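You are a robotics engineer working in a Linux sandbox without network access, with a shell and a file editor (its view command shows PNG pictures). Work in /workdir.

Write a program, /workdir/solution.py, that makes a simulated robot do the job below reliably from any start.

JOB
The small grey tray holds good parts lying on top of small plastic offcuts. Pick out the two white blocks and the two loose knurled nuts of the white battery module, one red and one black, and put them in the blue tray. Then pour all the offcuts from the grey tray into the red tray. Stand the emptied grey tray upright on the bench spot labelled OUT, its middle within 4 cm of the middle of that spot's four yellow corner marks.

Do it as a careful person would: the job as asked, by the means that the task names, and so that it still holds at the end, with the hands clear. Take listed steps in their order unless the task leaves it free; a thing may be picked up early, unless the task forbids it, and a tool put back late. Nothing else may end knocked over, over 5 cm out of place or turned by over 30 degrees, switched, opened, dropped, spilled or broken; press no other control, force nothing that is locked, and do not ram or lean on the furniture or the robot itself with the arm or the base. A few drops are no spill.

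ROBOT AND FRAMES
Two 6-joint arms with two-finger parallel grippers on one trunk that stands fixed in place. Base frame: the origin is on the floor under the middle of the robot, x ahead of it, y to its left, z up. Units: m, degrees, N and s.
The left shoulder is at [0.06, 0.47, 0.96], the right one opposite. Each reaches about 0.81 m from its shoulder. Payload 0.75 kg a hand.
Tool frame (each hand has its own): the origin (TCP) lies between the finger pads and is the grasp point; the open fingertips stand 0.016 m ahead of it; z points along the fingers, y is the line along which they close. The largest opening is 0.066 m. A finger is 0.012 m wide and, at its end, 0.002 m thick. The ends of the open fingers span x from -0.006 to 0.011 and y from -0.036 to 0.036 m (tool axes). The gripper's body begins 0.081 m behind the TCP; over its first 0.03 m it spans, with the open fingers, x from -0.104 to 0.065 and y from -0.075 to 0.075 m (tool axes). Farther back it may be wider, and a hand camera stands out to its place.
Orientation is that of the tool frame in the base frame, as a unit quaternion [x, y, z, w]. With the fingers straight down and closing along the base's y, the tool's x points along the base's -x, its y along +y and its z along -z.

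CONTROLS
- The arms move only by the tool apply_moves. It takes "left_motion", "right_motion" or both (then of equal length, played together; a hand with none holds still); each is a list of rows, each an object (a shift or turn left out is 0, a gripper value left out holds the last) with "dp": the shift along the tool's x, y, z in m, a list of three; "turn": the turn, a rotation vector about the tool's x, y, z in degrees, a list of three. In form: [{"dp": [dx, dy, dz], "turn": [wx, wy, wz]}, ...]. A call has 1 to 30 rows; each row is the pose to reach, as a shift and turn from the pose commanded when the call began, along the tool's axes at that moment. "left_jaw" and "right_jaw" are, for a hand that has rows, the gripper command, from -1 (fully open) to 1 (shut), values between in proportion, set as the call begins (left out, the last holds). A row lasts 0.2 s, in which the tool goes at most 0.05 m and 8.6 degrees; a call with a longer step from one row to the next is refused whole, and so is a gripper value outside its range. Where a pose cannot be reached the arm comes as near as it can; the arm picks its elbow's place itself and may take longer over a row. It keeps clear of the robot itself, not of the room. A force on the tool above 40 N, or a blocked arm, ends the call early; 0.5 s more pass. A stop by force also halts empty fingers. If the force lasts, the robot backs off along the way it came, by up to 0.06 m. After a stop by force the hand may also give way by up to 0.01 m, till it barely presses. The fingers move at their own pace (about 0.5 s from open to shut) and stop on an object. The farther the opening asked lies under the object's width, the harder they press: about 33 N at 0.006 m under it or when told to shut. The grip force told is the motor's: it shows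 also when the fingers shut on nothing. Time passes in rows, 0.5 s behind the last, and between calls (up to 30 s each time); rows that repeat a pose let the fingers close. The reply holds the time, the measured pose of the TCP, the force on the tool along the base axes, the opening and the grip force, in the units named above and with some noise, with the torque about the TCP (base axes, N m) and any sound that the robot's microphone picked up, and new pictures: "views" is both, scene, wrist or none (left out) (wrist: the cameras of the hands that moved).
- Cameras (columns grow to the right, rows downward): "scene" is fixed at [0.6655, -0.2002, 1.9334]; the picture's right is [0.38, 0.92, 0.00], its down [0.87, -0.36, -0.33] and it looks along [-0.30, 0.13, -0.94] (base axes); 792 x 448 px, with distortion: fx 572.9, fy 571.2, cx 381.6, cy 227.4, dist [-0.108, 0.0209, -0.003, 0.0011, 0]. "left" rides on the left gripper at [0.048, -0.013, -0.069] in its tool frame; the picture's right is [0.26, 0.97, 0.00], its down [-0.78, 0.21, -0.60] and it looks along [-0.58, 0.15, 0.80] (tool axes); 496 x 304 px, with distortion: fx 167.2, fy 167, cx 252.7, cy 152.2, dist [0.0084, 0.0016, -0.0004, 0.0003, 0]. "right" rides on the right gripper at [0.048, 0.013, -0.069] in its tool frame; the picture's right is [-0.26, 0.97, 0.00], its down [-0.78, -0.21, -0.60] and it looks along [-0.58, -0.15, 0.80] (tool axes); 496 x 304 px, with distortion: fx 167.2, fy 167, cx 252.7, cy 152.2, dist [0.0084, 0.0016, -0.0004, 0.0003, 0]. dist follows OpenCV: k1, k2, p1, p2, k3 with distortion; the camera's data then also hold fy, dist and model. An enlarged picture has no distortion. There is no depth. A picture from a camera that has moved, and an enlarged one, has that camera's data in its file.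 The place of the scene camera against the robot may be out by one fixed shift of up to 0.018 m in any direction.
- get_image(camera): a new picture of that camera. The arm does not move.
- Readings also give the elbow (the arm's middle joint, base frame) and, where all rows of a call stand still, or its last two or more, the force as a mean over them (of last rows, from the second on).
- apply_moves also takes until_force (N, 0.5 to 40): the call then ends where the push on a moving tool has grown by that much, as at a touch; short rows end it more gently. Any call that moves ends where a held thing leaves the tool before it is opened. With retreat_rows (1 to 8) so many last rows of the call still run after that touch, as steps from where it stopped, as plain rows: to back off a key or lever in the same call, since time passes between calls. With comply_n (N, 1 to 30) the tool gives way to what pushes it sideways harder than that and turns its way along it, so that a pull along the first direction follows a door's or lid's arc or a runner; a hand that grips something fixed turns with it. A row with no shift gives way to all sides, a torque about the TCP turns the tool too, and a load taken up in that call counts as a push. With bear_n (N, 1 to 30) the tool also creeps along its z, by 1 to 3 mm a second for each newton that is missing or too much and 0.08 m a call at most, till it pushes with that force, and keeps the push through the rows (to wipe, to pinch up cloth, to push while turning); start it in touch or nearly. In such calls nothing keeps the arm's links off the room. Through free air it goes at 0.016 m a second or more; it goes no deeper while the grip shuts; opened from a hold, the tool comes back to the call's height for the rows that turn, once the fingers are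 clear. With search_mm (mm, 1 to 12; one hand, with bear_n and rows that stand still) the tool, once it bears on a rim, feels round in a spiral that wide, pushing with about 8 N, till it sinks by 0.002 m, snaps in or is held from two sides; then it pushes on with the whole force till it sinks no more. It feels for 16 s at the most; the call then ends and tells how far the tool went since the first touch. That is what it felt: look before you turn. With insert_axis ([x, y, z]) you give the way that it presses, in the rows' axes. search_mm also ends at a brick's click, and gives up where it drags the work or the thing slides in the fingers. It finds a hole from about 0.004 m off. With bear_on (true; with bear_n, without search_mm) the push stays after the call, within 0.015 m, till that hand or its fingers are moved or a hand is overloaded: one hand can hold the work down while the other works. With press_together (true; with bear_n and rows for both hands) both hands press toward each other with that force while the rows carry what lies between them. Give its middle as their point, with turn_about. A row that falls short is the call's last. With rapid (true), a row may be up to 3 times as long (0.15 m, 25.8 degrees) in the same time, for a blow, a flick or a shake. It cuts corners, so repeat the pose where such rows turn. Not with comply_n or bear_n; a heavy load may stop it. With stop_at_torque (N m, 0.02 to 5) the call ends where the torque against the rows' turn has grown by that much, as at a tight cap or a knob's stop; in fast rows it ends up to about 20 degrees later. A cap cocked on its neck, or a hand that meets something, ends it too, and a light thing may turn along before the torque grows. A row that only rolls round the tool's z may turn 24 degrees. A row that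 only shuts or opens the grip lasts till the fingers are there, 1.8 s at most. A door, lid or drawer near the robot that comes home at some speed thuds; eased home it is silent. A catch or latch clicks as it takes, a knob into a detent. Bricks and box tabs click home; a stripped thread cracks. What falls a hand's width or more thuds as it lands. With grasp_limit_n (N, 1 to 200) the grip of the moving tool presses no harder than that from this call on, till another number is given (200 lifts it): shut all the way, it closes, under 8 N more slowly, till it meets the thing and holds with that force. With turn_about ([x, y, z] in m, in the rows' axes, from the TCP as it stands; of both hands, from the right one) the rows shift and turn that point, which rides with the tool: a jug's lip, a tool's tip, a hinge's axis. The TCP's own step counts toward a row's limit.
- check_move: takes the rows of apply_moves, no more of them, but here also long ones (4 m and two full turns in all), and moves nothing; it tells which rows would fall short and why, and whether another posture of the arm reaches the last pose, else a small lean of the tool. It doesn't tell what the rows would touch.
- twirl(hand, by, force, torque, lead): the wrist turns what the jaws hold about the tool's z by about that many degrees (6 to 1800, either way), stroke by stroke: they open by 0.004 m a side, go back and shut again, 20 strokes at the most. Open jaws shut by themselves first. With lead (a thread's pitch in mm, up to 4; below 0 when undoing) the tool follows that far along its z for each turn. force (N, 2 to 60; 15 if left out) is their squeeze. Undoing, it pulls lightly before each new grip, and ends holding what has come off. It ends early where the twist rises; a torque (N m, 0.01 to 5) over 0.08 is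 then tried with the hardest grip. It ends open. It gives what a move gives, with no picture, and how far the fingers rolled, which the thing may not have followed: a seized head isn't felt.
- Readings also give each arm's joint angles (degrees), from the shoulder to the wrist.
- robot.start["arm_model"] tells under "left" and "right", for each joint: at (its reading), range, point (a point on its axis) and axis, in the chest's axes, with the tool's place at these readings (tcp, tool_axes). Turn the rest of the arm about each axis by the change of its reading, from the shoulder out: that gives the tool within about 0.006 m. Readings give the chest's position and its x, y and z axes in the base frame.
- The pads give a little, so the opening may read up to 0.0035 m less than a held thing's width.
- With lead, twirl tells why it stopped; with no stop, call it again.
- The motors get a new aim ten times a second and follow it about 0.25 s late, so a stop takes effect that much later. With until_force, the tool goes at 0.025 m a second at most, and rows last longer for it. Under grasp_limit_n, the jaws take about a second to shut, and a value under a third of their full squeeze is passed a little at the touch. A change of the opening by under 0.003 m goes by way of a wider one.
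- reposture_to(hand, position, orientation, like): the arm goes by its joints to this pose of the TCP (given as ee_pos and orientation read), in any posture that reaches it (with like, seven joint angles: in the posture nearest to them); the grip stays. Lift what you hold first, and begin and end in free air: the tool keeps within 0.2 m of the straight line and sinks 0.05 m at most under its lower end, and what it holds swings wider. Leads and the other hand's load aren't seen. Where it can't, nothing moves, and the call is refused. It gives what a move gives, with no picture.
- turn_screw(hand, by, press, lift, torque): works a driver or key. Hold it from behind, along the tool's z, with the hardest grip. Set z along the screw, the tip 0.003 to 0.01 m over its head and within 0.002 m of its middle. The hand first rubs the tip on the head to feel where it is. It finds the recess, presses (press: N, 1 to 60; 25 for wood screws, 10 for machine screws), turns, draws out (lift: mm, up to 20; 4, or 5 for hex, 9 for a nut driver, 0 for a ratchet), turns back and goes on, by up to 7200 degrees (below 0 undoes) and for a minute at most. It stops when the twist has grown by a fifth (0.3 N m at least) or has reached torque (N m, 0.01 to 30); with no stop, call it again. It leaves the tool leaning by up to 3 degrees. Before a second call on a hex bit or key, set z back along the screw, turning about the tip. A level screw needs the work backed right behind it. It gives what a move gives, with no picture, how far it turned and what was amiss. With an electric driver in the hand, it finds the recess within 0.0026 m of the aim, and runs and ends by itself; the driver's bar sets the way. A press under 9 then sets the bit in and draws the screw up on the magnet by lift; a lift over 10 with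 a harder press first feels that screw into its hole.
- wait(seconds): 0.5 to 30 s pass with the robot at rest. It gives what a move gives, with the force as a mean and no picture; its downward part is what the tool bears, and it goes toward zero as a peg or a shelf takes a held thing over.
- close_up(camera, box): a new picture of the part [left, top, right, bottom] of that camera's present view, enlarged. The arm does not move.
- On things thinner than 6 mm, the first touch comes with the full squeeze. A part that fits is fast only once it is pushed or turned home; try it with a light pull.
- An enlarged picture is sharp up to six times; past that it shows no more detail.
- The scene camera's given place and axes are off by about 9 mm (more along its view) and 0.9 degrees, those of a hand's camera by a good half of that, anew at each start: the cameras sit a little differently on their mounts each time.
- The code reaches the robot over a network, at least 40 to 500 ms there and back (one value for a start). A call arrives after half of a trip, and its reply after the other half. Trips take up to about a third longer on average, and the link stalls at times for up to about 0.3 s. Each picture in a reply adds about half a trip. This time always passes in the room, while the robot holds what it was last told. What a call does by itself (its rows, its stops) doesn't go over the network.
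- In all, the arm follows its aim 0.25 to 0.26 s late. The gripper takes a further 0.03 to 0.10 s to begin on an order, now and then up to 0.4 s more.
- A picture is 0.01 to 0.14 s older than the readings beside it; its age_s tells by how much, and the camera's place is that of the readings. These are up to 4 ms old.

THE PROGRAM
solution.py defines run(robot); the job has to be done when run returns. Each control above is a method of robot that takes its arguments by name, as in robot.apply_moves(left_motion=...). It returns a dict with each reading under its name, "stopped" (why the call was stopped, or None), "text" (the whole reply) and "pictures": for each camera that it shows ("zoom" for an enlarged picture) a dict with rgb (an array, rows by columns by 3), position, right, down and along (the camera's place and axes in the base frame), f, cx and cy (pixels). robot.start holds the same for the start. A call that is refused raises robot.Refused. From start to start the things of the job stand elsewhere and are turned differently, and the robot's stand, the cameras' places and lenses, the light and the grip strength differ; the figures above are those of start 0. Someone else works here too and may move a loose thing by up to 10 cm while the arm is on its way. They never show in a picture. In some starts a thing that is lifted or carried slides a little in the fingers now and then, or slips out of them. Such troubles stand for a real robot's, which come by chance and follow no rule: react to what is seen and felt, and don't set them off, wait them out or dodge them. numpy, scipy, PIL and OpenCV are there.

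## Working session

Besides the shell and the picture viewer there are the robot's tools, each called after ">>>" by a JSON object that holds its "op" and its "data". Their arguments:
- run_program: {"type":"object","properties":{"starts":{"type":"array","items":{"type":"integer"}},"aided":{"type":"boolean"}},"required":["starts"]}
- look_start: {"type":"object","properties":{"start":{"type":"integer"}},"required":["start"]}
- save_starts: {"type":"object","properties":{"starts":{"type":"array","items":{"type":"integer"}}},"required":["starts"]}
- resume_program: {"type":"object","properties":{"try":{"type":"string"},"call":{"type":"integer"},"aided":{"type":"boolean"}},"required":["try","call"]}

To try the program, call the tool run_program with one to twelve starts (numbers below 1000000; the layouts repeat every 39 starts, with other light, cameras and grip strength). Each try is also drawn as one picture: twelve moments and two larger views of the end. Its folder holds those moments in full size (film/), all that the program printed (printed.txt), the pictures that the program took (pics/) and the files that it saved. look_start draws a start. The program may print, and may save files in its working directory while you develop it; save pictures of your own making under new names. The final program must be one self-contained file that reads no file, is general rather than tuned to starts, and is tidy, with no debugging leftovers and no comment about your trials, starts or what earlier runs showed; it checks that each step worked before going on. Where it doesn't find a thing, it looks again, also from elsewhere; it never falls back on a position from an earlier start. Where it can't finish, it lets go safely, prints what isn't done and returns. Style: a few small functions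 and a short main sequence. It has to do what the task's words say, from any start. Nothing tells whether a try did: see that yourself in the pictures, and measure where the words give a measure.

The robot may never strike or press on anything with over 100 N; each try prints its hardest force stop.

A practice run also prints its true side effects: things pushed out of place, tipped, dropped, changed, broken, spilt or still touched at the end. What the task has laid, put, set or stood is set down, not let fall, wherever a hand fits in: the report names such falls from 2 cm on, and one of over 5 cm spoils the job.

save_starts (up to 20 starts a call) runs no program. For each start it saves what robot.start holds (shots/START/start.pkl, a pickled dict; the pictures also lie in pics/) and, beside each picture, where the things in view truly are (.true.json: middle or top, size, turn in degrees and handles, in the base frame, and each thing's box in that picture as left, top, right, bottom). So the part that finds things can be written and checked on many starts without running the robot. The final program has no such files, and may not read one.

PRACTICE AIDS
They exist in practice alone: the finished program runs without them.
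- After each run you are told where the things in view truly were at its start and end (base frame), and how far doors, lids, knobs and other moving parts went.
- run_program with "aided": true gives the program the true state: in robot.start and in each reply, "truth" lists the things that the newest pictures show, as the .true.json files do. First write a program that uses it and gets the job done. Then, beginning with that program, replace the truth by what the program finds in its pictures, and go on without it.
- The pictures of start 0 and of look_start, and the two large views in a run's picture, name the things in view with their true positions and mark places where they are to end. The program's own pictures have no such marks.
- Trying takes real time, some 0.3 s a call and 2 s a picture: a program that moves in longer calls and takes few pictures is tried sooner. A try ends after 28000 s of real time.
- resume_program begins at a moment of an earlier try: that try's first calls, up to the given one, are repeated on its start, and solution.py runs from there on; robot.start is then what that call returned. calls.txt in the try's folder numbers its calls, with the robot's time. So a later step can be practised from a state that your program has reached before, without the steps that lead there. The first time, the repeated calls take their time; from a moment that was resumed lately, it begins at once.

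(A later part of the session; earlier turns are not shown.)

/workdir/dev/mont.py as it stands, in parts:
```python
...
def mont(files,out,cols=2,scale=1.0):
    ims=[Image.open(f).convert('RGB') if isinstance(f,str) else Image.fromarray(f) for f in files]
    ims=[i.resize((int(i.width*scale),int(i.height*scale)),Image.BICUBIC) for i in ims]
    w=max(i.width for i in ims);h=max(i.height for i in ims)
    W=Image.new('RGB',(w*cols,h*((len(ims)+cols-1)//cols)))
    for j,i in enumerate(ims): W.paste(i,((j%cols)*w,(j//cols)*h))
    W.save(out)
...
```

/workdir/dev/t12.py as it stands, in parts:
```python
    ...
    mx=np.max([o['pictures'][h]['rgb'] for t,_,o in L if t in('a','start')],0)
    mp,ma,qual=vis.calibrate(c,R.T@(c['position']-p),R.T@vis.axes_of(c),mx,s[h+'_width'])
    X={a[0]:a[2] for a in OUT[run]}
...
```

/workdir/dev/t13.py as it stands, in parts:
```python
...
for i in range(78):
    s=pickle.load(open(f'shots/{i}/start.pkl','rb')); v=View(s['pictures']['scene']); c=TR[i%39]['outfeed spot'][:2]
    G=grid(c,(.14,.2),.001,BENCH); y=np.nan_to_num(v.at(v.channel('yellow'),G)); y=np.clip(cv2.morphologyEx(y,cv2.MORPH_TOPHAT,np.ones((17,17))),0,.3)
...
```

View /workdir/dev/a.png

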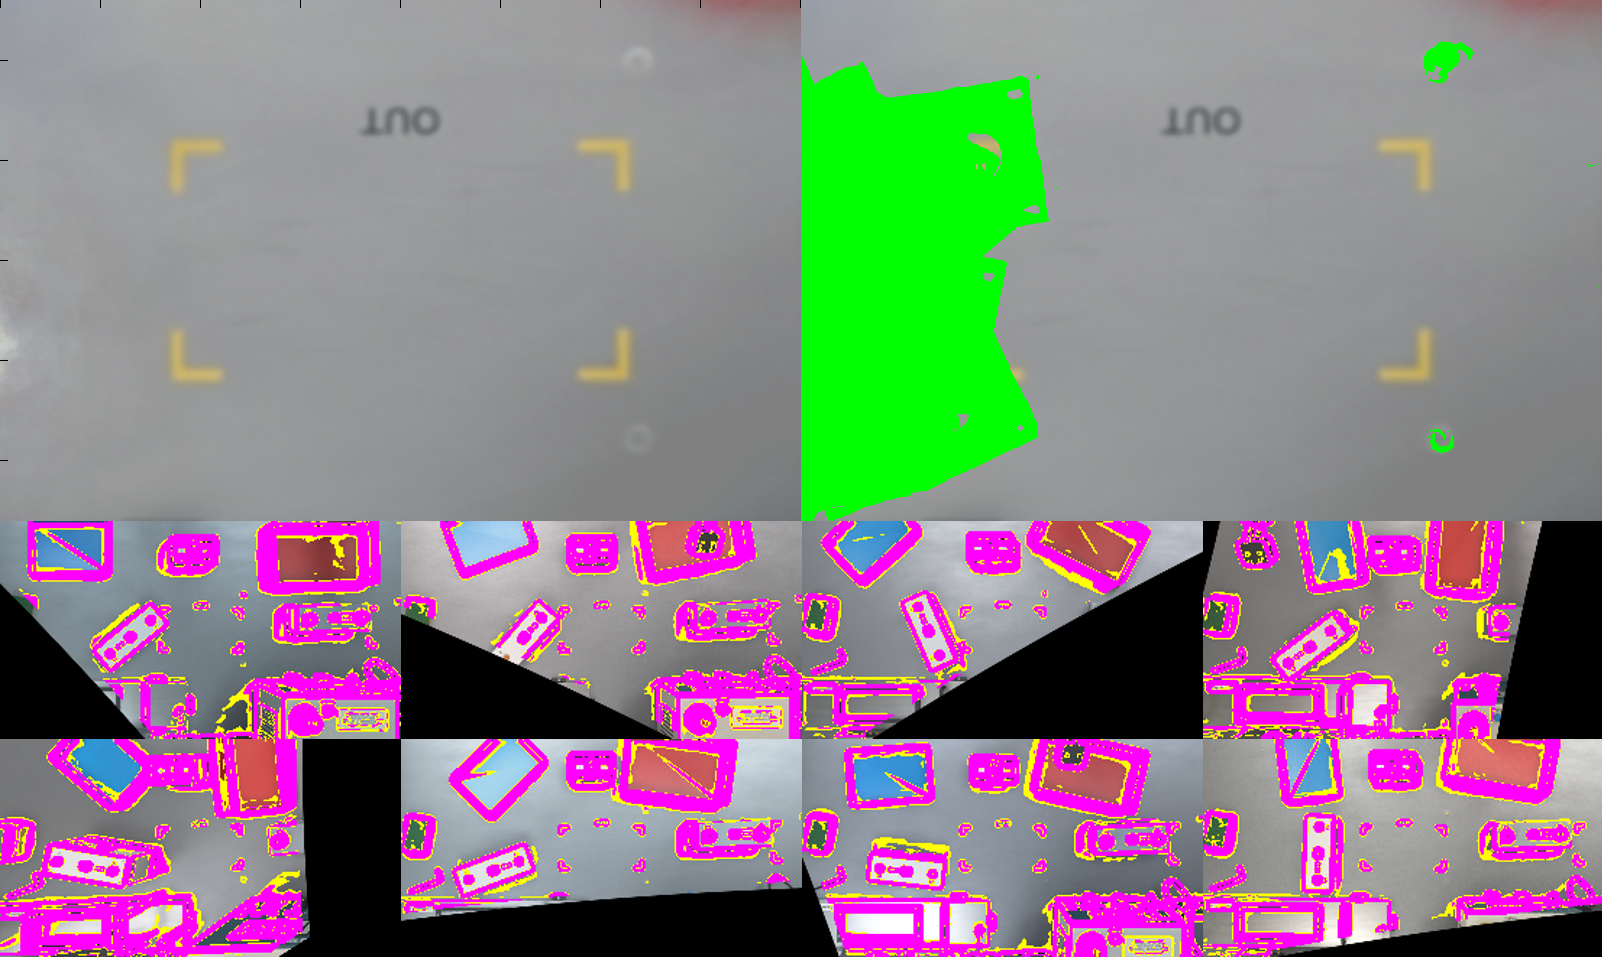

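```bash
cd /workdir && cat > dev/main.py <<'E'
"""Sort the good parts into the blue tray, pour the offcuts into the red one, stand the grey one on OUT.

Lengths are in metres, angles in degrees, poses are 4 x 4 matrices in the base frame.
"""
from itertools import product

import cv2
import numpy as np
from scipy.spatial.transform import Rotation

BENCH, FLOOR, WALL = 0.88, 0.884, 0.003
CLUTTER_TOP = BENCH + 0.08
UP = np.array([0.0, 0.0, 1.0])
SIZES = {"grey": (0.12, 0.075, 0.04), "blue": (0.22, 0.15, 0.02), "red": (0.28, 0.17, 0.04),
         "block": (0.036, 0.026, 0.02), "red nut": (0.023, 0.023, 0.014),
         "black nut": (0.023, 0.023, 0.014)}
GOOD_PARTS = ("block", "block", "red nut", "black nut")

UPPER_ARM, FOREARM, HAND, ELBOW_BEND, JAW = 0.3059, 0.3, 0.2, 11.25, 0.066
LIMITS = np.array([[-170, -98, 20, -168, -100, -168], [170, 65, 165, 168, 121, 168]])
# How far friction and weight leave each joint from its aim after it has moved down or up its range.
LAG = np.array([[0.15, 2.5, 1.0, 0.1, 0.1, 0.25], [-0.15, 0.25, 0.15, -0.1, -0.35, -0.2]])
# Outer points of the hand behind the fingers, in the tool frame: camera, rail, bracket and wrist.
BODY = np.array([(x, y * side, z) for side in (-1, -0.5, 0, 0.5, 1) for x, y, z in (
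    (0.05, 0.03, -0.064), (0.066, 0.03, -0.08), (0.066, 0.03, -0.095), (0.066, 0.03, -0.11),
    (0.025, 0.075, -0.075), (-0.025, 0.075, -0.075), (0.025, 0.075, -0.11), (-0.025, 0.075, -0.11),
    (-0.104, 0.045, -0.09), (-0.13, 0.045, -0.115), (-0.12, 0.045, -0.15),
    (0.045, 0.045, -0.2), (-0.045, 0.045, -0.2), (0.045, 0.045, -0.24), (-0.045, 0.045, -0.24))])
PAD = np.array([0.0033, 0.0, 0.016])
PINCH_TILT, PINCH_OPENING = 50, 0.018


class Trouble(Exception):
    """A step did not work out."""


# ---------------------------------------------------------------- geometry

def turn(axis, angle):
    return cv2.Rodrigues(np.radians(angle) * np.asarray(axis, float))[0]


def spin(angle):
    return turn(UP, angle)


def pitch(angle):
    return turn((0, 1, 0), angle)


def aim(heading, tilt=0, roll=0):
    """Tool axes with the fingers tilted from straight down towards a heading."""
    return spin(heading) @ pitch(180 - tilt) @ spin(roll)


def bearing(vector):
    return np.degrees(np.arctan2(vector[1], vector[0]))


def wrap(angle, period=360):
    return (angle + period / 2) % period - period / 2


def pose(place, axes):
    return np.vstack([np.column_stack([axes, place]), [0, 0, 0, 1]])


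def raised(frame, height):
    return pose(frame[:3, 3] + UP * height, frame[:3, :3])


def moved(frame, points):
    return points @ frame[:3, :3].T + frame[:3, 3]


def difference(a, b):
    """The shift and turn from pose a to pose b, along a's axes."""
    step = np.linalg.inv(a) @ b
    return step[:3, 3], Rotation.from_matrix(step[:3, :3]).as_rotvec(degrees=True)


def straight(poses, step, angle):
    """Evenly spaced poses along straight lines through the given ones, without the first."""
    path = []
    for a, b in zip(poses, poses[1:]):
        shift, twist = difference(a, b)
        count = int(max(np.linalg.norm(shift) / step, np.linalg.norm(twist) / angle)) + 1
        path += [a @ pose(shift * s, turn(twist, s)) for s in np.arange(1, count + 1) / count]
    return path


def finger_point(side, opening, back, front, outer):
    """A corner of a finger's cross-section, this far back from its tip."""
    return (0.0081 + 0.209 * back if front else -0.0015 - 0.363 * back,
            side * (opening / 2 + (0.0027 + 0.411 * back if outer else 0.1 * back)), 0.016 - back)


def fingers(opening, sides=(1, -1)):
    return np.array([finger_point(side, opening, back, front, outer) for side, back, front, outer
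                     in product(sides, np.arange(0, 0.062, 0.003), (0, 1), (0, 1))])


class Box:
    """A tray or a part."""

    def __init__(self, kind, place, yaw, foot=BENCH):
        self.kind, self.size, self.yaw = kind, SIZES[kind], yaw
        self.place = np.array([place[0], place[1], foot])
        self.frame = pose(self.place, spin(yaw))
        self.top = foot + self.size[2]

    def outside(self, points):
        """How far points lie outside the box, seen from above; negative inside."""
        local = np.abs((points - self.place) @ self.frame[:3, :2]) - np.divide(self.size[:2], 2)
        return local.max(-1) if "nut" not in self.kind else \
            np.linalg.norm((points - self.place)[..., :2], axis=-1) - self.size[0] / 2

    def hull(self):
        """Points on its outer surface, with rounded corners and edges, in its own frame."""
        (length, width, height), radius = self.size, 0.005
        rings = ((0.0015, height), (0.0004, height - 0.0004), (0, height - 0.0015), (0, 0.0015), (0.0015, 0))
        return np.array([(a * (length / 2 - radius + (radius - inset) * np.cos(angle)),
                          b * (width / 2 - radius + (radius - inset) * np.sin(angle)), z)
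                         for a, b, angle, (inset, z)
                         in product((1, -1), (1, -1), np.radians([0, 30, 60, 90]), rings)])

    def corners(self):
        return np.array(list(product((-0.5, 0, 0.5), (-0.5, 0, 0.5), (0, 1)))) * self.size


# ---------------------------------------------------------------- pictures

def sample(image, pixels):
    flat = pixels.reshape(len(pixels), -1, 2).astype("f4")
    values = cv2.remap(image, flat[..., 0], flat[..., 1], cv2.INTER_LINEAR, borderValue=(np.nan,) * 4)
    return values.reshape(pixels.shape[:-1] + image.shape[2:])


def grid(centre, half, step, z):
    xs, ys = [c + step * np.arange(-round(h / step), round(h / step) + 1)
              for c, h in zip(centre, np.broadcast_to(half, 2))]
    return np.stack(np.meshgrid(xs, ys, [z], indexing="ij"), -1)[:, :, 0]


def disc(width):
    return cv2.getStructuringElement(cv2.MORPH_ELLIPSE, (width, width))


def camera_of(picture):
    return pose(picture["position"], np.transpose([picture[k] for k in ("right", "down", "along")]))


class View:
    """A picture, as logarithms of its colours, and the pose of its camera."""

    def __init__(self, picture, camera):
        self.picture, self.camera = picture, camera
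        self.log = np.log(cv2.GaussianBlur(picture["rgb"].astype("f4"), (0, 0), 0.8) + 8)

    def pixels(self, points, camera=None):
        camera, lens = self.camera if camera is None else camera, self.picture
        ray = (points - camera[:3, 3]) @ camera[:3, :3]
        x, y = np.moveaxis(ray[..., :2] / np.maximum(ray[..., 2:], 1e-3), -1, 0)
        k1, k2, p1, p2, k3 = lens.get("dist", np.zeros(5))
        r = np.minimum(x * x + y * y, 4)
        gain = 1 + r * (k1 + r * (k2 + r * k3))
        u = x * gain + 2 * p1 * x * y + p2 * (r + 2 * x * x)
        v = y * gain + p1 * (r + 2 * y * y) + 2 * p2 * x * y
        return np.stack([lens["cx"] + lens["f"] * u, lens["cy"] + lens.get("fy", lens["f"]) * v], -1)

    def at(self, image, points):
        return sample(image, self.pixels(points))

    def hide(self, points, margin=7):
        """Blank out what the hull of these points covers."""
        mask = np.zeros(self.log.shape[:2], "u1")
        cv2.fillConvexPoly(mask, cv2.convexHull(self.pixels(points).clip(-9e3, 9e3).astype("i4")), 1)
        self.log[cv2.dilate(mask, disc(margin)) > 0] = np.nan

    def cue(self, name):
        """An image that is high where the named colour is."""
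        r, g, b = np.moveaxis(self.log, 2, 0)
        red, olive, dark = r - np.maximum(g, b), 0.3 * r + 0.7 * g - b, -self.log.max(2)
        return {"red": red.clip(0, 0.8) * 2, "blue": np.minimum(b - r, 2 * (b - g) + 0.1).clip(0, 0.6) * 3,
                "grey": dark * 3, "yellow": np.minimum(r, g) - b, "dark": dark,
                "olive": np.where((red > 0.25) | (b - r > 0.3), np.nan, olive), "slate": -olive.clip(None, 0.3),
                "block": self.log.min(2), "red nut": red, "black nut": dark - 2 * red.clip(0)}[name]

    def zoom_box(self, points):
        pixels, (rows, columns) = self.pixels(points), self.log.shape[:2]
        low = pixels.min(0).clip(0, (columns - 40, rows - 40))
        return [int(v) for v in (*low, *pixels.max(0).clip(low + 39, (columns - 1, rows - 1)))]


def side_contrasts(view, kind, centre, half, step, yaws):
    """For each yaw, side and place on a grid: how well the picture shows that side of a tray there."""
    size, cue = SIZES[kind], view.cue(kind)
    pad = int(np.hypot(*size[:2]) / 2 / step) + 4
    places = grid(centre, half, step, BENCH)
    around = grid(centre, np.add(half, pad * step), step, BENCH)
    planes = [view.at(cue, around + UP * z) for z in (0, size[2])]

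    def shifted(plane, shift):
        i, j = np.round(shift[:2] / step).astype(int) + pad
        return plane[i:i + places.shape[0], j:j + places.shape[1]]

    def contrast(yaw, side):
        out, along = spin(yaw + 90 * side).T[:2]
        depth, length = size[side % 2] / 2, size[1 - side % 2]
        spots = out * depth + np.outer(np.linspace(-0.42, 0.42, 5) * length, along)
        foot, rim = [np.mean([np.nan_to_num(shifted(plane, spot - 1.4 * step * out)
                                            - shifted(plane, spot + 1.4 * step * out)).clip(-1, 1)
                              for spot in spots], 0) for plane in planes]
        return np.where((view.camera[:3, 3] - places) @ out > depth, foot, rim)

    return np.array([[contrast(yaw, side) for side in range(4)] for yaw in yaws])


def find_tray(views, kind, centre, half, yaw=90, bonus=None):
    """The tray whose outline suits the views best, or None."""
    step = 0.004 if kind == "grey" else 0.006
    places, yaws = grid(centre, half, step, BENCH), yaw + np.arange(-90, 90, 5)
    sides = np.array([side_contrasts(view, kind, centre, half, step, yaws) for view in views])
    sides = 0.7 * sides.max(0) + 0.3 * sides.mean(0)
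    score = (sides.sum(1) + sides.min(1)) / 5
    ranked = score + (bonus(places) if bonus else 0)
    best = np.unravel_index(ranked.argmax(), score.shape)
    return Box(kind, places[best[1:]], yaws[best[0]]) if score[best] > 0.35 else None


def red_speck_near(view, places):
    """A small bonus for places near a red thing of a nut's size."""
    red = np.nan_to_num(view.at(view.cue("red"), places + UP * 0.02))
    specks = cv2.morphologyEx(cv2.morphologyEx(red, cv2.MORPH_OPEN, disc(3)), cv2.MORPH_TOPHAT, disc(11))
    return 0.25 * cv2.dilate(specks.clip(0, 1), disc(23))


def find_spot(view, centre, half):
    """The middle of the four yellow corner marks that have the word OUT before them, or None."""
    places = grid(centre, np.add(half, (0.09, 0.13)), 0.002, BENCH)
    yellow, dark = [view.at(view.cue(name), places) for name in ("yellow", "dark")]
    yellow, dark = [cv2.morphologyEx(np.nan_to_num(image, nan=np.nanmedian(image)), cv2.MORPH_TOPHAT, disc(9))
                    for image in (yellow, dark)]
    marks, word = np.zeros((2, 91, 131), "f4")
    for a, b in product((1, -1), (1, -1)):
        cv2.polylines(marks, [np.array([(56, 18), (56, 28), (46, 28)]) * (a, b) + (65, 45)], False, 1, 2)
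    letters = np.zeros((60, 160), "u1")
    cv2.putText(letters, "OUT", (0, 55), cv2.FONT_HERSHEY_SIMPLEX, 2.5, 255, 10)
    x, y, w, h = cv2.boundingRect(letters)
    word[7:14, 55:75] = cv2.resize(letters[y:y + h, x:x + w], (20, 7), interpolation=cv2.INTER_AREA)[::-1, ::-1]
    word = cv2.GaussianBlur(word, (0, 0), 0.8)[3:18, 45:85]
    reading = cv2.dilate(cv2.matchTemplate(dark, word, cv2.TM_CCOEFF_NORMED), disc(7))
    corners = cv2.matchTemplate(yellow.clip(0, 0.25) / 0.25, marks / marks.sum(), cv2.TM_CCORR)
    reading = reading[3:, 45:][:corners.shape[0], :corners.shape[1]]
    i, j = np.unravel_index((corners.clip(0, 0.3) + 0.3 * corners + reading).argmax(), corners.shape)
    return places[i + 45, j + 65] if corners[i, j] > 0.12 and reading[i, j] > 0.45 else None


def find_parts(view, kind, centre, half, tray=None):
    """The parts of one kind near a place, and inside the tray if one is given."""
    in_grey = tray is not None and tray.kind == "grey"
    foot = BENCH if tray is None else FLOOR + in_grey * (0.005 if kind == "block" else 0.003)
    places = grid(centre, half, 0.001, foot + SIZES[kind][2] / 2)
    faint = in_grey and kind == "black nut"
    cue = view.at(view.cue("slate" if faint else kind), places)
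    if tray:
        eye = view.camera[:3, 3]
        mouth = eye + (places - eye) * (tray.top - eye[2]) / (places[0, 0, 2] - eye[2])
        cue[(tray.outside(mouth) > -WALL - 0.001) | (tray.outside(places) > -WALL)] = np.nan
    if np.isnan(cue).all():
        return []
    cue = cv2.GaussianBlur(np.nan_to_num(cue - np.nanmedian(cue)), (0, 0), 1)
    cores = cv2.morphologyEx(cue, cv2.MORPH_OPEN, disc(17 if faint or kind == "block" else 11))
    least = 0.025 if faint else (0.7 if in_grey else 0.1) if kind == "block" else 0.35
    mask = cores > max(least, (0.7 if kind == "block" else 0.6) * cores.max())
    parts = []
    for outline in cv2.findContours(mask.astype("u1"), cv2.RETR_EXTERNAL, cv2.CHAIN_APPROX_NONE)[0]:
        blob, (_, (across, along), angle) = cv2.moments(outline), cv2.minAreaRect(outline)
        if 0.4 < blob["m00"] * 1e-6 / np.prod(SIZES[kind][:2]) < 2.2:
            place = places[0, 0, :2] + np.array([blob["m01"], blob["m10"]]) / blob["m00"] * 0.001
            parts.append(Box(kind, place, -angle + 90 * (across > along), foot))
    return parts


def edge_offsets(image, segments, reach):
    """Across each segment, where the image falls most steeply: normals, distances and strengths."""
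    along = segments[:, 1] - segments[:, 0]
    normals = along[:, ::-1] * (1, -1) / (np.linalg.norm(along, axis=1, keepdims=True) + 1e-9)
    span = max(1, round(reach / 2)) + 1
    steps = np.arange(-3 * reach - span, 3 * reach + span + 1) / 2
    points = (segments[:, 0, None, None] + np.linspace(0.1, 0.9, 5)[:, None, None] * along[:, None, None]
              + steps[:, None] * normals[:, None, None])
    profile = sample(image, points).mean(1)
    fall, steps = np.nan_to_num(profile[:, :-2 * span] - profile[:, 2 * span:]), steps[span:-span]
    peak = (fall * np.exp(-0.5 * (steps / reach) ** 2))[:, 1:-1].argmax(1) + 1
    a, b, c = [fall[np.arange(len(peak)), peak + k] for k in (-1, 0, 1)]
    fine = np.clip(0.25 * (a - c) / np.minimum(a - 2 * b + c, -1e-6), -0.5, 0.5)
    seen = np.isfinite(profile[:, len(steps) // 2:][:, :2 * span + 1]).all(1)
    return normals, steps[peak] + fine, np.where(seen, b, np.nan)


def fit_edges(image, model, start, information, reaches, least):
    """Adjust a model's parameters till its edges lie on the image's.

    model(x) gives a function from parameters near x to segments in pixels. Returns the parameters,
    their information matrix, and how many segments matched and how many were in view.
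    """
    x = np.array(start, float)
    for reach in reaches:
        edges = model(x)
        middles = edges(x).mean(1)
        normals, offsets, strength = edge_offsets(image, edges(x), reach)
        slopes = np.transpose([((edges(x + nudge).mean(1) - middles) * normals).sum(1) * 1e5
                               for nudge in np.eye(len(x)) * 1e-5])
        trust = np.where(strength > least, np.minimum(strength / least / 2, 1), 0) ** 2
        change = np.zeros(len(x))
        for _ in range(4):
            weights = trust / (max(0.5, reach / 4) ** 2 + (offsets - slopes @ change) ** 2)
            total = slopes.T @ (weights[:, None] * slopes) + information
            change = np.linalg.solve(total, slopes.T @ (weights * offsets) - information @ (x - start))
        x += change
    matched = (trust > 0) & (abs(offsets - slopes @ change) < 1)
    return x, total, matched.sum(), np.isfinite(strength).sum()


def silhouette(points, camera, count=80):
    """Segments in space along the outline of a convex body as a camera sees it."""
    rays = (points - camera[:3, 3]) @ camera[:3, :3]
    flat = (rays[:, :2] / rays[:, 2:]).astype("f4")
    ring = cv2.convexHull(flat, returnPoints=False)[:, 0]
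    ring = np.r_[ring, ring[0]]
    way = np.r_[0, np.linalg.norm(np.diff(flat[ring], axis=0), axis=1).cumsum()]
    weighted = np.c_[points[ring], np.ones(len(ring))] / rays[ring, 2:]
    spread = np.transpose([np.interp(np.linspace(0, way[-1], count + 1), way, c) for c in weighted.T])
    spread = spread[:, :3] / spread[:, 3:]
    return np.stack([spread[:-1], spread[1:]], 1)


def fit_mount(view, opening):
    """The hand camera's pose in the tool frame, from the fingers' outline in its view."""
    segments = []
    for side in (1, -1):
        corner = lambda *which: finger_point(side, opening, *which)
        for line in (np.linspace(corner(0.035, 1, 1), corner(0.002, 1, 1), 7),
                     np.linspace(corner(0, 1, 0), corner(0, 0, 0), 5)[1:4],
                     np.linspace(corner(0.002, 0, 0), corner(0.035, 0, 0), 7)):
            segments.append(np.stack([line[:-1], line[1:]][::-side], 1))
    segments, dark = np.concatenate(segments), view.cue("dark")
    shifts = np.array(list(product(np.arange(-0.018, 0.0181, 0.0015), repeat=3)))
    ends = view.pixels(segments - shifts[:, None, None])
    out = (ends[:, :, 1] - ends[:, :, 0])[..., ::-1] * (1, -1)
    out *= 3 / np.linalg.norm(out, axis=-1, keepdims=True)
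    score = np.nan_to_num(sample(dark, ends.mean(2) - out) - sample(dark, ends.mean(2) + out)).clip(-0.5, 0.7)
    mount = lambda x: pose(view.camera[:3, 3] + x[:3], turn(x[3:], 1) @ view.camera[:3, :3])
    x, _, matched, _ = fit_edges(dark, lambda _: lambda x: view.pixels(segments, mount(x)),
                                 np.r_[shifts[score.mean(1).argmax()], 0, 0, 0],
                                 np.diag(np.repeat([0.02, 0.5], 3) ** -2.0), (5, 3, 2, 2, 2), 0.08)
    return mount(x) if matched > 0.6 * len(segments) else None


# ---------------------------------------------------------------- the arm

class Arm:
    """One arm, moved to true poses: it allows for its joints' lag and for errors in their readings."""

    def __init__(self, robot, side):
        self.robot, self.side, self.sign = robot, side, 1 if side == "left" else -1
        self.shoulder = np.array([0.06, 0.47 * self.sign, 0.96])
        self.mirror = np.array([-self.sign, 1, 1, -self.sign, 1, -self.sign])
        self.offsets, self.doubt = np.zeros(6), None
        self.lag, self.way = LAG.copy(), np.ones(6, int)
        self.mount, self.aimed, self.taken_at = None, None, None
        self.note(robot.start)

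    def forward(self, q):
        upper, lower = [spin(q[0]) @ pitch(a) for a in (q[1] + ELBOW_BEND, q[1] + q[2])]
        axes = lower @ spin(q[3]) @ pitch(q[4]) @ spin(q[5])
        return pose(self.shoulder + UPPER_ARM * upper[:, 2] + FOREARM * lower[:, 2] + HAND * axes[:, 2], axes)

    def inverse(self, tool, like=(0, 0, 0, 0, 60, 0)):
        wrist = tool[:3, 3] - HAND * tool[:3, 2] - self.shoulder
        span, like = np.linalg.norm(wrist), np.array(like[3:])
        angle = lambda a, b, c: np.degrees(np.arccos(np.clip((a * a + b * b - c * c) / (2 * a * b), -1, 1)))
        lean = np.degrees(np.arccos(wrist[2] / span)) - angle(UPPER_ARM, span, FOREARM)
        bend = 180 - angle(UPPER_ARM, FOREARM, span)
        rest = (spin(bearing(wrist)) @ pitch(lean + bend)).T @ tool[:3, :3]
        euler = np.array([bearing(rest[:, 2]), np.degrees(np.arccos(rest[2, 2].clip(-1, 1))),
                          bearing(rest[2] * (-1, 1, 0))])
        change = min(wrap(euler - like), wrap(euler * (1, -1, 1) + (180, 0, 180) - like),
                     key=lambda c: abs(c).sum())
        return np.r_[bearing(wrist), lean - ELBOW_BEND, bend + ELBOW_BEND, like + change]

    def trace(self, path, like=None, slack=0):
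        """The joint angles along a path, or None if it is out of reach or jerks the wrist round."""
        angles = []
        for tool in path:
            q = self.inverse(tool) if like is None else self.inverse(tool, like)
            if (q < LIMITS[0] + (0, 0, 12, 0, 0, 0) - 3 * slack).any() or (q > LIMITS[1] + 2 * slack).any():
                return None
            if angles and abs(q - like).max() > 30 + 10 * slack:
                return None
            angles.append(like := q)
        return angles

    def reaches(self, *poses):
        return all(self.trace([tool]) for tool in poses)

    def outward(self, place):
        return bearing(place - self.shoulder)

    def note(self, reply):
        self.reply, self.opening = reply, reply[f"{self.side}_width"]
        self.read = pose(reply[f"{self.side}_ee_pos"],
                         Rotation.from_quat(reply[f"{self.side}_orientation"]).as_matrix())
        self.joints = self.inverse(self.read, np.delete(reply[f"{self.side}_joint angles"], 2) * self.mirror)

    @property
    def angles(self):
        return self.joints + self.offsets

    @property
    def tool(self):
        return self.forward(self.angles)

    def jump(self, tool, like=None):
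        """Go through free air by the joints; this also fixes the pose that later rows start from."""
        q = (self.inverse(tool) if like is None else self.inverse(tool, like)) - self.offsets
        self.way = (q > self.joints).astype(int)
        self.aimed = q - self.lag[self.way, range(6)]
        target = self.forward(self.aimed)
        try:
            self.note(self.robot.reposture_to(
                hand=self.side, position=target[:3, 3].tolist(),
                orientation=Rotation.from_matrix(target[:3, :3]).as_quat().tolist(),
                like=np.insert(self.aimed * self.mirror, 2, 0).tolist()))
        except self.robot.Refused as refusal:
            self.aimed = self.joints - self.lag.mean(0)
            raise Trouble(f"the arm can't get there: {refusal}")

    def commands(self, path):
        """The aims that bring the lagging joints along a path of true joint angles."""
        extreme, aims = self.joints, []
        bias = (self.joints - self.aimed - self.lag[self.way, range(6)]).clip(-0.8, 0.8)
        for q in np.subtract(path, self.offsets):
            onward = (q - extreme) * (2 * self.way - 1)
            self.way = np.where(onward < -0.12, 1 - self.way, self.way)
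            extreme = np.where((onward > 0) | (onward < -0.12), q, extreme)
            aims.append(q - self.lag[self.way, range(6)] - bias * np.exp(-abs(q - self.joints) / 10))
        return aims

    def play(self, path, **options):
        """Send commanded poses as rows, in as many calls as it takes."""
        for first in range(0, len(path), 16):
            start, rows = self.forward(self.aimed), path[first:first + 16]
            motion = [dict(zip(("dp", "turn"), (v.tolist() for v in difference(start, row)))) for row in rows]
            self.note(self.robot.apply_moves(**{f"{self.side}_motion": motion}, **options))
            if self.reply["stopped"]:
                why = self.reply["stopped"]
                self.jump(raised(self.tool, 0.015), self.angles)
                raise Trouble(f"a move was stopped: {why}")
            self.aimed = self.inverse(rows[-1], self.angles)

    def move(self, *poses, opening=None, step=0.03, angle=6.5):
        path = self.trace(straight([self.tool, *poses], step, angle), self.angles, slack=2)
        if path is None:
            raise Trouble("a move is out of reach")
        aims = [self.forward(q) for q in (self.aimed, *self.commands(path))]
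        jaw = {} if opening is None else {f"{self.side}_jaw": 1 - 2 * min(opening, JAW) / JAW}
        self.play(straight(aims, 0.048, 7.2), **jaw)
        surprise = (self.joints - self.aimed - self.lag[self.way, range(6)]).clip(-0.8, 0.8)
        self.lag[self.way, range(6)] += 0.25 * surprise
        self.lag = self.lag.clip(LAG - 1.2, LAG + 1.2)

    def lower(self, tool):
        """Come down on a pose slowly, taking out the last error just above it."""
        self.move(raised(tool, 0.007), step=0.012)
        if self.tool[2, 3] > tool[2, 3] + 0.015:
            raise Trouble("something is in the way of the fingers")
        self.move(tool, step=0.005)

    def grip(self, opening):
        self.play([self.forward(self.aimed)] * 2, **{f"{self.side}_jaw": 1 - 2 * min(opening, JAW) / JAW})

    def park(self):
        place = self.shoulder + (0.19, 0.15 * self.sign, 0.19)
        self.jump(pose(place, aim(self.outward(place))))

    def overlook(self, place, distance, heading):
        """Put the hand camera this far from a place, leaning the hand no more than reach asks for."""
        ahead = np.array([0.048 - 0.26 * distance, 0, 0.966 * distance - 0.069])
        for lean in range(0, 61, 5):
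            axes = turn(spin(self.outward(place))[:, 1], -lean) @ aim(heading)
            tool = pose(place - axes @ ahead, axes)
            if self.reaches(tool):
                return tool
        raise Trouble("the place is too far to look at")

    def view(self, points=None):
        """A new picture from the hand, enlarged around the points if any, with the fingers blanked out."""
        if points is None:
            picture = self.robot.get_image(camera=self.side)["pictures"][self.side]
        else:
            box = View(self.robot.start["pictures"][self.side], self.tool @ self.mount).zoom_box(points)
            picture = self.robot.close_up(camera=self.side, box=box)["pictures"]["zoom"]
        view = View(picture, self.tool @ self.mount)
        for side in (1, -1):
            view.hide(moved(self.tool, fingers(self.opening, [side])))
        return view

    def calibrate(self):
        """Find the camera's mount; the brighter of two views leaves only the fingers dark."""
        before = self.robot.start["pictures"][self.side]["rgb"]
        picture = self.robot.get_image(camera=self.side)["pictures"][self.side]
        given = np.linalg.inv(self.read) @ camera_of(picture)
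        self.mount = fit_mount(View({**picture, "rgb": np.maximum(before, picture["rgb"])}, given), self.opening)
        if self.mount is None:
            raise Trouble("the fingers' outline is not clear in the hand camera")
        levers = np.transpose([self.forward(self.joints + d)[:3, 3] - self.read[:3, 3] for d in np.eye(6)])
        self.doubt = np.linalg.inv(np.eye(6) / 1.6 ** 2 + levers.T @ levers / 0.005 ** 2)

    def fit_tray(self, view, tray, reaches):
        """Fit the tray's place and the joints' offsets to its outline. Returns the tray or None."""
        hull = tray.hull()
        frame = lambda x: pose((*x[6:8], BENCH), spin(x[8]))
        camera = lambda x: np.linalg.inv(frame(x)) @ self.forward(self.joints + x[:6]) @ self.mount

        def model(near):
            segments = silhouette(hull, camera(near))
            return lambda x: view.pixels(segments, camera(x))

        information = np.diag(np.r_[np.zeros(6), 0.05 ** -2, 0.05 ** -2, 20.0 ** -2])
        information[:6, :6] = np.linalg.inv(self.doubt + np.eye(6) * 0.12 ** 2)
        x, information, matched, seen = fit_edges(view.cue("olive"), model, np.r_[self.offsets, tray.place[:2], tray.yaw],
                                                  information, reaches, 0.008)
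        if matched < max(18, 0.55 * seen):
            return None
        self.offsets, self.doubt = x[:6], np.linalg.inv(information)[:6, :6]
        view.camera = self.tool @ self.mount
        return Box("grey", x[6:8], x[8])
E
```

```text
(no output)
```

```bash
cd /workdir && python3 - <<'E'
s=open('dev/main.py').read()
s=s.replace('''    cue = cv2.GaussianBlur(np.nan_to_num(cue - np.nanmedian(cue)), (0, 0), 1)
''','''    cue = cv2.GaussianBlur(np.nan_to_num(cue - np.nanmedian(cue)), (0, 0), 1)
    if tray is None:
        cue = cv2.morphologyEx(cue, cv2.MORPH_TOPHAT, np.ones((47, 47), "u1"))
''')
s=s.replace('''    mask = cores > max(least, (0.7 if kind == "block" else 0.6) * cores.max())
''','''    mask = cores > np.maximum(least, (0.7 if kind == "block" else 0.6) * cv2.dilate(cores, np.ones((61, 61), "u1")))
''')
s=s.replace('''    their information matrix, and how many segments matched and how many were in view.''','''    their information matrix, and which segments matched and which were in view.''')
s=s.replace("return x, total, matched.sum(), np.isfinite(strength).sum()","return x, total, matched, np.isfinite(strength)")
s=s.replace("if matched > 0.6 * len(segments) else None","if matched.mean() > 0.6 else None")
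s=s.replace('''        if matched < max(18, 0.55 * seen):
            return None
''','''        ends = silhouette(hull, camera(x)).mean(1)[matched, :2] / tray.size[:2]
        sides = np.bincount(np.round(bearing(ends.T) / 90).astype(int) % 4, minlength=4)
        if matched.sum() < max(15, 0.55 * seen.sum()) or (sides > 1).sum() < 3:
            return None
''')
s+='''

# ---------------------------------------------------------------- the bench

class Bench:
    """What is known of the things on the bench, and how much room they leave."""

    def __init__(self, robot):
        self.robot, self.shift = robot, np.zeros(3)
        self.trays, self.spot, self.clutter = {}, None, None
        self.sorted = []

    def view(self, points=None):
        """A new picture from the scene camera, enlarged around the points if any."""
        corrected = lambda picture: View(picture, pose(self.shift, np.eye(3)) @ camera_of(picture))
        if points is None:
            return corrected(self.robot.get_image(camera="scene")["pictures"]["scene"])
        box = corrected(self.robot.start["pictures"]["scene"]).zoom_box(points)
        return corrected(self.robot.close_up(camera="scene", box=box)["pictures"]["zoom"])

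    def discover(self, view):
        """Search a whole view for the trays and the spot. Tells whether all are known now."""
        for kind in {"red", "blue", "grey"} - set(self.trays):
            bonus = (lambda places: red_speck_near(view, places)) if kind == "grey" else None
            if tray := find_tray([view], kind, (0.48, 0), (0.28, 0.7), bonus=bonus):
                self.trays[kind] = tray
        if self.spot is None:
            self.spot = find_spot(view, (0.6, 0), (0.25, 0.6))
        return len(self.trays) == 3 and self.spot is not None

    def follow(self, kind, views):
        """Look for a tray around where it was. Tells whether it is still there."""
        old = self.trays[kind]
        near = lambda places: 0.08 * (np.linalg.norm(places - old.place, axis=-1) < 0.012)
        new = find_tray(views, kind, old.place, 0.15, old.yaw, near)
        if new is None:
            return False
        self.trays[kind] = new
        return np.linalg.norm(new.place - old.place) < 0.02 and abs(new.yaw - old.yaw) < 12

    def map_clutter(self, view):
        """Map the distance to the robot's base and to all large outlines beyond the trays."""
        places = grid((0.5, 0), (0.5, 1.0), 0.004, BENCH)
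        for tray in self.trays.values():
            view.hide(moved(tray.frame, tray.corners()))
        image = view.at(view.log, places)
        unseen = cv2.dilate(np.isnan(image[..., 0]).astype("u1"), disc(7)) > 0
        edges = cv2.Canny((np.nan_to_num(image) * 45).astype("u1"), 14, 24) * ~unseen
        edges[places[..., 0] < np.mean([tray.place[0] for tray in self.trays.values()]) + 0.04] = 0
        edges[cv2.dilate((view.at(view.cue("yellow"), places) > 0.15).astype("u1"), disc(5)) > 0] = 0
        _, labels, stats, _ = cv2.connectedComponentsWithStats(cv2.dilate(edges, disc(5)))
        solid = (edges > 0) & (stats[labels, 2:4].max(-1) > 21) | (places[..., 0] < 0.17)
        self.clutter = cv2.distanceTransform((~solid).astype("u1"), cv2.DIST_L2, 5) * 0.004

    def to_clutter(self, points):
        cells = np.round((points[..., :2] - (0, -1.0)) / 0.004).astype(int).clip(0, (250, 500))
        return self.clutter[cells[..., 0], cells[..., 1]]

    def sorted_parts(self):
        blue = self.trays["blue"]
        return [Box(kind, moved(blue.frame, place), blue.yaw + yaw, FLOOR) for kind, place, yaw in self.sorted]

    def note_sorted(self, part):
        blue = self.trays["blue"]
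        self.sorted.append((part.kind, moved(np.linalg.inv(blue.frame), part.place), part.yaw - blue.yaw))

    def room(self, tool, opening, boxes):
        """The least gap between the hand and the clutter or these boxes; fingers may go into trays."""
        tips = fingers(opening)
        points = moved(tool, np.r_[tips, BODY])
        gaps = np.maximum(self.to_clutter(points), points[:, 2] - CLUTTER_TOP)
        for box in boxes:
            aside = box.outside(points)
            if box.kind not in GOOD_PARTS:
                aside[:len(tips)] = np.maximum(aside, -aside - WALL)[:len(tips)]
            gaps = np.minimum(gaps, np.maximum(aside, points[:, 2] - box.top))
        return min(gaps[:len(tips)].min(), gaps[len(tips):].min() - 0.003)

    def flying(self, tool, load, margin=0.014):
        """The lowest pose above or below this one in which hand and load clear all that is under them."""
        points = moved(tool, np.r_[BODY, load])
        ground = np.where(self.to_clutter(points) < 0.02, CLUTTER_TOP, BENCH + 0.006)
        for box in (*self.trays.values(), *self.sorted_parts()):
            ground = np.maximum(ground, box.top * (box.outside(points) < 0.022))
        return raised(tool, (ground + margin - points[:, 2]).max())

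    def route(self, poses, load):
        """A way through these poses that rises first and comes down as soon as it may."""
        path = [poses[0], *straight(poses, 0.025, 6)]
        heights = [max(self.flying(tool, load)[2, 3], poses[-1][2, 3]) for tool in path]
        heights = np.maximum.accumulate(heights[::-1])[::-1]
        return [raised(tool, height - tool[2, 3]) for tool, height in zip(path, heights)]


# ---------------------------------------------------------------- plans

def best(options):
    """The last item of the option whose first item, its cost, is least; None without options."""
    return min(options, key=lambda option: option[0], default=(None,))[-1]


def plan_grasp(bench, arm, part, others):
    """The pose and opening that take a part with the most room around the fingers."""
    block, options = part.kind == "block", []
    touch = part.place + UP * (0.0115 if block else 0.0085)
    headings = part.yaw + np.arange(0, 360, 90) if block else bench.trays["grey"].yaw + np.arange(0, 360, 15)
    for heading, tilt in product(headings, (0, 10, -10, 20, -20, 30, -30, 40)):
        axes, swing = aim(heading, tilt), abs(wrap(heading - arm.outward(touch)))
        tool = pose(touch - axes @ (PAD - UP * 0.004), axes)
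        if swing > 110 or not arm.reaches(tool, raised(tool, 0.05)):
            continue
        width = part.size[int(abs(wrap(heading - part.yaw, 180)) < 45)]
        for spare in (0.004, 0.0055, 0.007):
            room = min(spare, bench.room(tool, width + 2 * spare, [*bench.trays.values(), *others]))
            if room > 0:
                cost = -room - 0.1 * spare + 5e-5 * abs(tilt) + 5e-6 * swing + 0.1 * width
                options.append((cost, (tool, width + 2 * spare, width)))
    return best(options)


def plan_drop(bench, arm, load):
    """The pose that rests the load on a free patch of the blue tray's floor."""
    blue, parts, options = bench.trays["blue"], bench.sorted_parts(), []
    lowest = np.r_[load, fingers(arm.opening)[:4] + UP * 0.002]
    for local in grid((0, 0), np.divide(blue.size[:2], 2) - 0.04, 0.0175, 0).reshape(-1, 3):
        place = moved(blue.frame, local)
        apart = min([np.linalg.norm((part.place - place)[:2]) for part in parts] + [0.06])
        for tilt in range(0, 51, 10):
            axes = aim(arm.outward(place), tilt)
            tool = pose(place - axes @ load.mean(0), axes)
            tool = raised(tool, FLOOR - moved(tool, lowest)[:, 2].min())
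            if arm.reaches(tool, raised(tool, 0.05)):
                room = min(0.012, bench.room(tool, arm.opening + 0.016, [*bench.trays.values(), *parts]))
                if room > 0.002 and apart > 0.038:
                    far = np.linalg.norm(place - bench.trays["grey"].place)
                    options.append((tilt / 20 - 60 * apart - 100 * room + 3 * far + 25 * max(blue.outside(place), -0.055), tool))
                break
    return best(options)


def pour_path(bench, hold, target, heading, tilt, roll, count):
    """Roll the held tray over, its lowest corner as close above the target as the hand allows."""
    size, load = SIZES["grey"], moved(hold, Box("grey", (0, 0), 0).corners())
    down = -(aim(heading, tilt, roll) @ hold[:3, :3])[2]
    spout = np.r_[np.sign(down[:2]) * (np.divide(size[:2], 2) - 0.015), size[2] + 0.015]
    path = []
    for s in np.linspace(0, 1, count):
        axes = aim(heading, PINCH_TILT + s * (tilt - PINCH_TILT), s * roll)
        path.append(bench.flying(pose(target - axes @ moved(hold, spout * min(1, 1.6 * s)), axes), load, 0.018))
    return path


def plan_pour(bench, arm, tool, hold):
    """The cost and poses of the best pour into the red tray, starting from this pose with this hold."""
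    red, options = bench.trays["red"], []
    side, start = np.sign(hold[1, 3]), arm.angles if tool is None else arm.inverse(tool)
    targets = grid((0, 0), (0.08, 0.027), 0.027, 0).reshape(-1, 3)
    for local, swing, (tilt, roll) in product(targets, range(-90, 91, 15), ((92, 155), (102, 140))):
        target = moved(red.frame, local)
        shape = (target, arm.outward(target) + swing, tilt, side * roll)
        first, last = pour_path(bench, hold, *shape, 2)
        if arm.reaches(first) and arm.trace([last], slack=1):
            fall = moved(last @ hold, Box("grey", (0, 0), 0).corners())[:, 2].min() - FLOOR
            around = abs(wrap(shape[1] - bearing(arm.forward(start)[:3, 2])))
            options.append((20 * fall + 25 * red.outside(target) + 4 * abs(local[0]) + around / 150, shape))
    for cost, shape in sorted(options, key=lambda option: option[0]):
        path = pour_path(bench, hold, *shape, 28)
        if arm.trace(straight([arm.forward(start), path[0]], 0.03, 6) + path, start):
            return cost, path
    return None


def plan_stand(bench, arm, hold):
    """The cost and the pose of the best way to stand the held tray on the spot."""
    options = []
    for shift, yaw in product(grid((0, 0), 0.012, 0.012, 0).reshape(-1, 3), range(0, 360, 10)):
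        tray = Box("grey", bench.spot + shift, yaw)
        tool = tray.frame @ np.linalg.inv(hold)
        if abs(wrap(bearing(tool[:3, 2]) - arm.outward(tray.place))) < 80 and arm.reaches(tool, raised(tool, 0.045)):
            room = min(bench.room(tool, PINCH_OPENING, [bench.trays["red"], bench.trays["blue"]]),
                       bench.to_clutter(moved(tray.frame, tray.corners())).min(), 0.03)
            if room > 0.003:
                cost = 40 * np.linalg.norm(shift) - 80 * room + abs(wrap(yaw - 90, 180)) / 60
                options.append((cost, (cost, tool)))
    return best(options)


def plan_pinch(bench, arm, to_pour):
    """The pose that pinches a wall of the grey tray so that the rest of the job is within reach."""
    tray, options = bench.trays["grey"], []
    for side, way in product(range(4), (90, -90)):
        out = tray.yaw + 90 * side
        place = tray.place + spin(out) @ (tray.size[side % 2] / 2 - WALL / 2, 0.005 * np.sign(way), 0.036)
        tool = pose(place, aim(out + way, PINCH_TILT))
        room = min(0.004, bench.room(tool, PINCH_OPENING, bench.trays.values()))
        if room < 0 or abs(wrap(out + way - arm.outward(place))) > 80 or not arm.reaches(tool, raised(tool, 0.06)):
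            continue
        hold = np.linalg.inv(tool) @ tray.frame
        stand, pour = plan_stand(bench, arm, hold), plan_pour(bench, arm, tool, hold) if to_pour else (0,)
        if pour and (stand or to_pour):
            options.append((pour[0] + (stand[0] if stand else 20) - 500 * room + side % 2, tool))
    return best(options)
'''
open('dev/main.py','w').write(s)
E
cat > dev/t14.py <<'E'
import sys,pickle,time; sys.path.insert(0,'/workdir/dev')
from main import *; import main; from mont import mont
np.set_printoptions(precision=3,suppress=True,linewidth=200)
TR=pickle.load(open('dev/layouts.pkl','rb')); ims=[]; S={}
class Rb: pass
for i in range(78):
    r=Rb(); r.start=pickle.load(open(f'shots/{i}/start.pkl','rb')); b=Bench(r); pic=r.start['pictures']['scene']; v=View(pic,camera_of(pic)); T=TR[i%39]
    t0=time.time(); ok=b.discover(v)
    if not ok: print(i,'missing',list(b.trays),b.spot); continue
    b.shift[:2]=sh=np.array(T['outfeed spot'][:2])-b.spot[:2]
    e=np.array([b.trays[k].place[:2]+sh-T[n][:2] for k,n in(('grey','scrap tray'),('blue','busbar tray'),('red','reject tray'))])
    if abs(e).max()>.013 or abs(sh).max()>.04: print(i,sh,e.ravel())
    b.spot=b.spot+b.shift; b.trays={k:Box(k,t.place+b.shift,t.yaw) for k,t in b.trays.items()}
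    v=View(pic,pose(b.shift,np.eye(3))@camera_of(pic)); b.map_clutter(v); S[i]=(b.trays,b.spot,b.clutter.astype('f2'))
    if i in(3,12,21,38,39,41,50,66,18,48,7,29):
        im=sample(pic['rgb'].astype('f4'),v.pixels(grid((.5,0),(.5,1.),.004,BENCH))); im=np.nan_to_num(im).astype('u1'); im[b.clutter==0]=(255,0,255); c=np.round((b.spot[:2]-(0,-1))/.004).astype(int); cv2.circle(im,(c[1],c[0]),3,(0,255,0),-1); ims.append(im[40:,max(0,c[1]-140):c[1]+140])
print(time.time()-t0); mont(ims,'dev/a.png',6,1); pickle.dump(S,open('dev/t14.pkl','wb'))
E
python3 dev/t14.py
```

```text
45 [0.01  0.002] [ 0.01  -0.006  0.01   0.007  0.002 -0.013]
46 [-0.012  0.006] [ 0.012 -0.002  0.004 -0.     0.    -0.014]
1.3948450088500977
```

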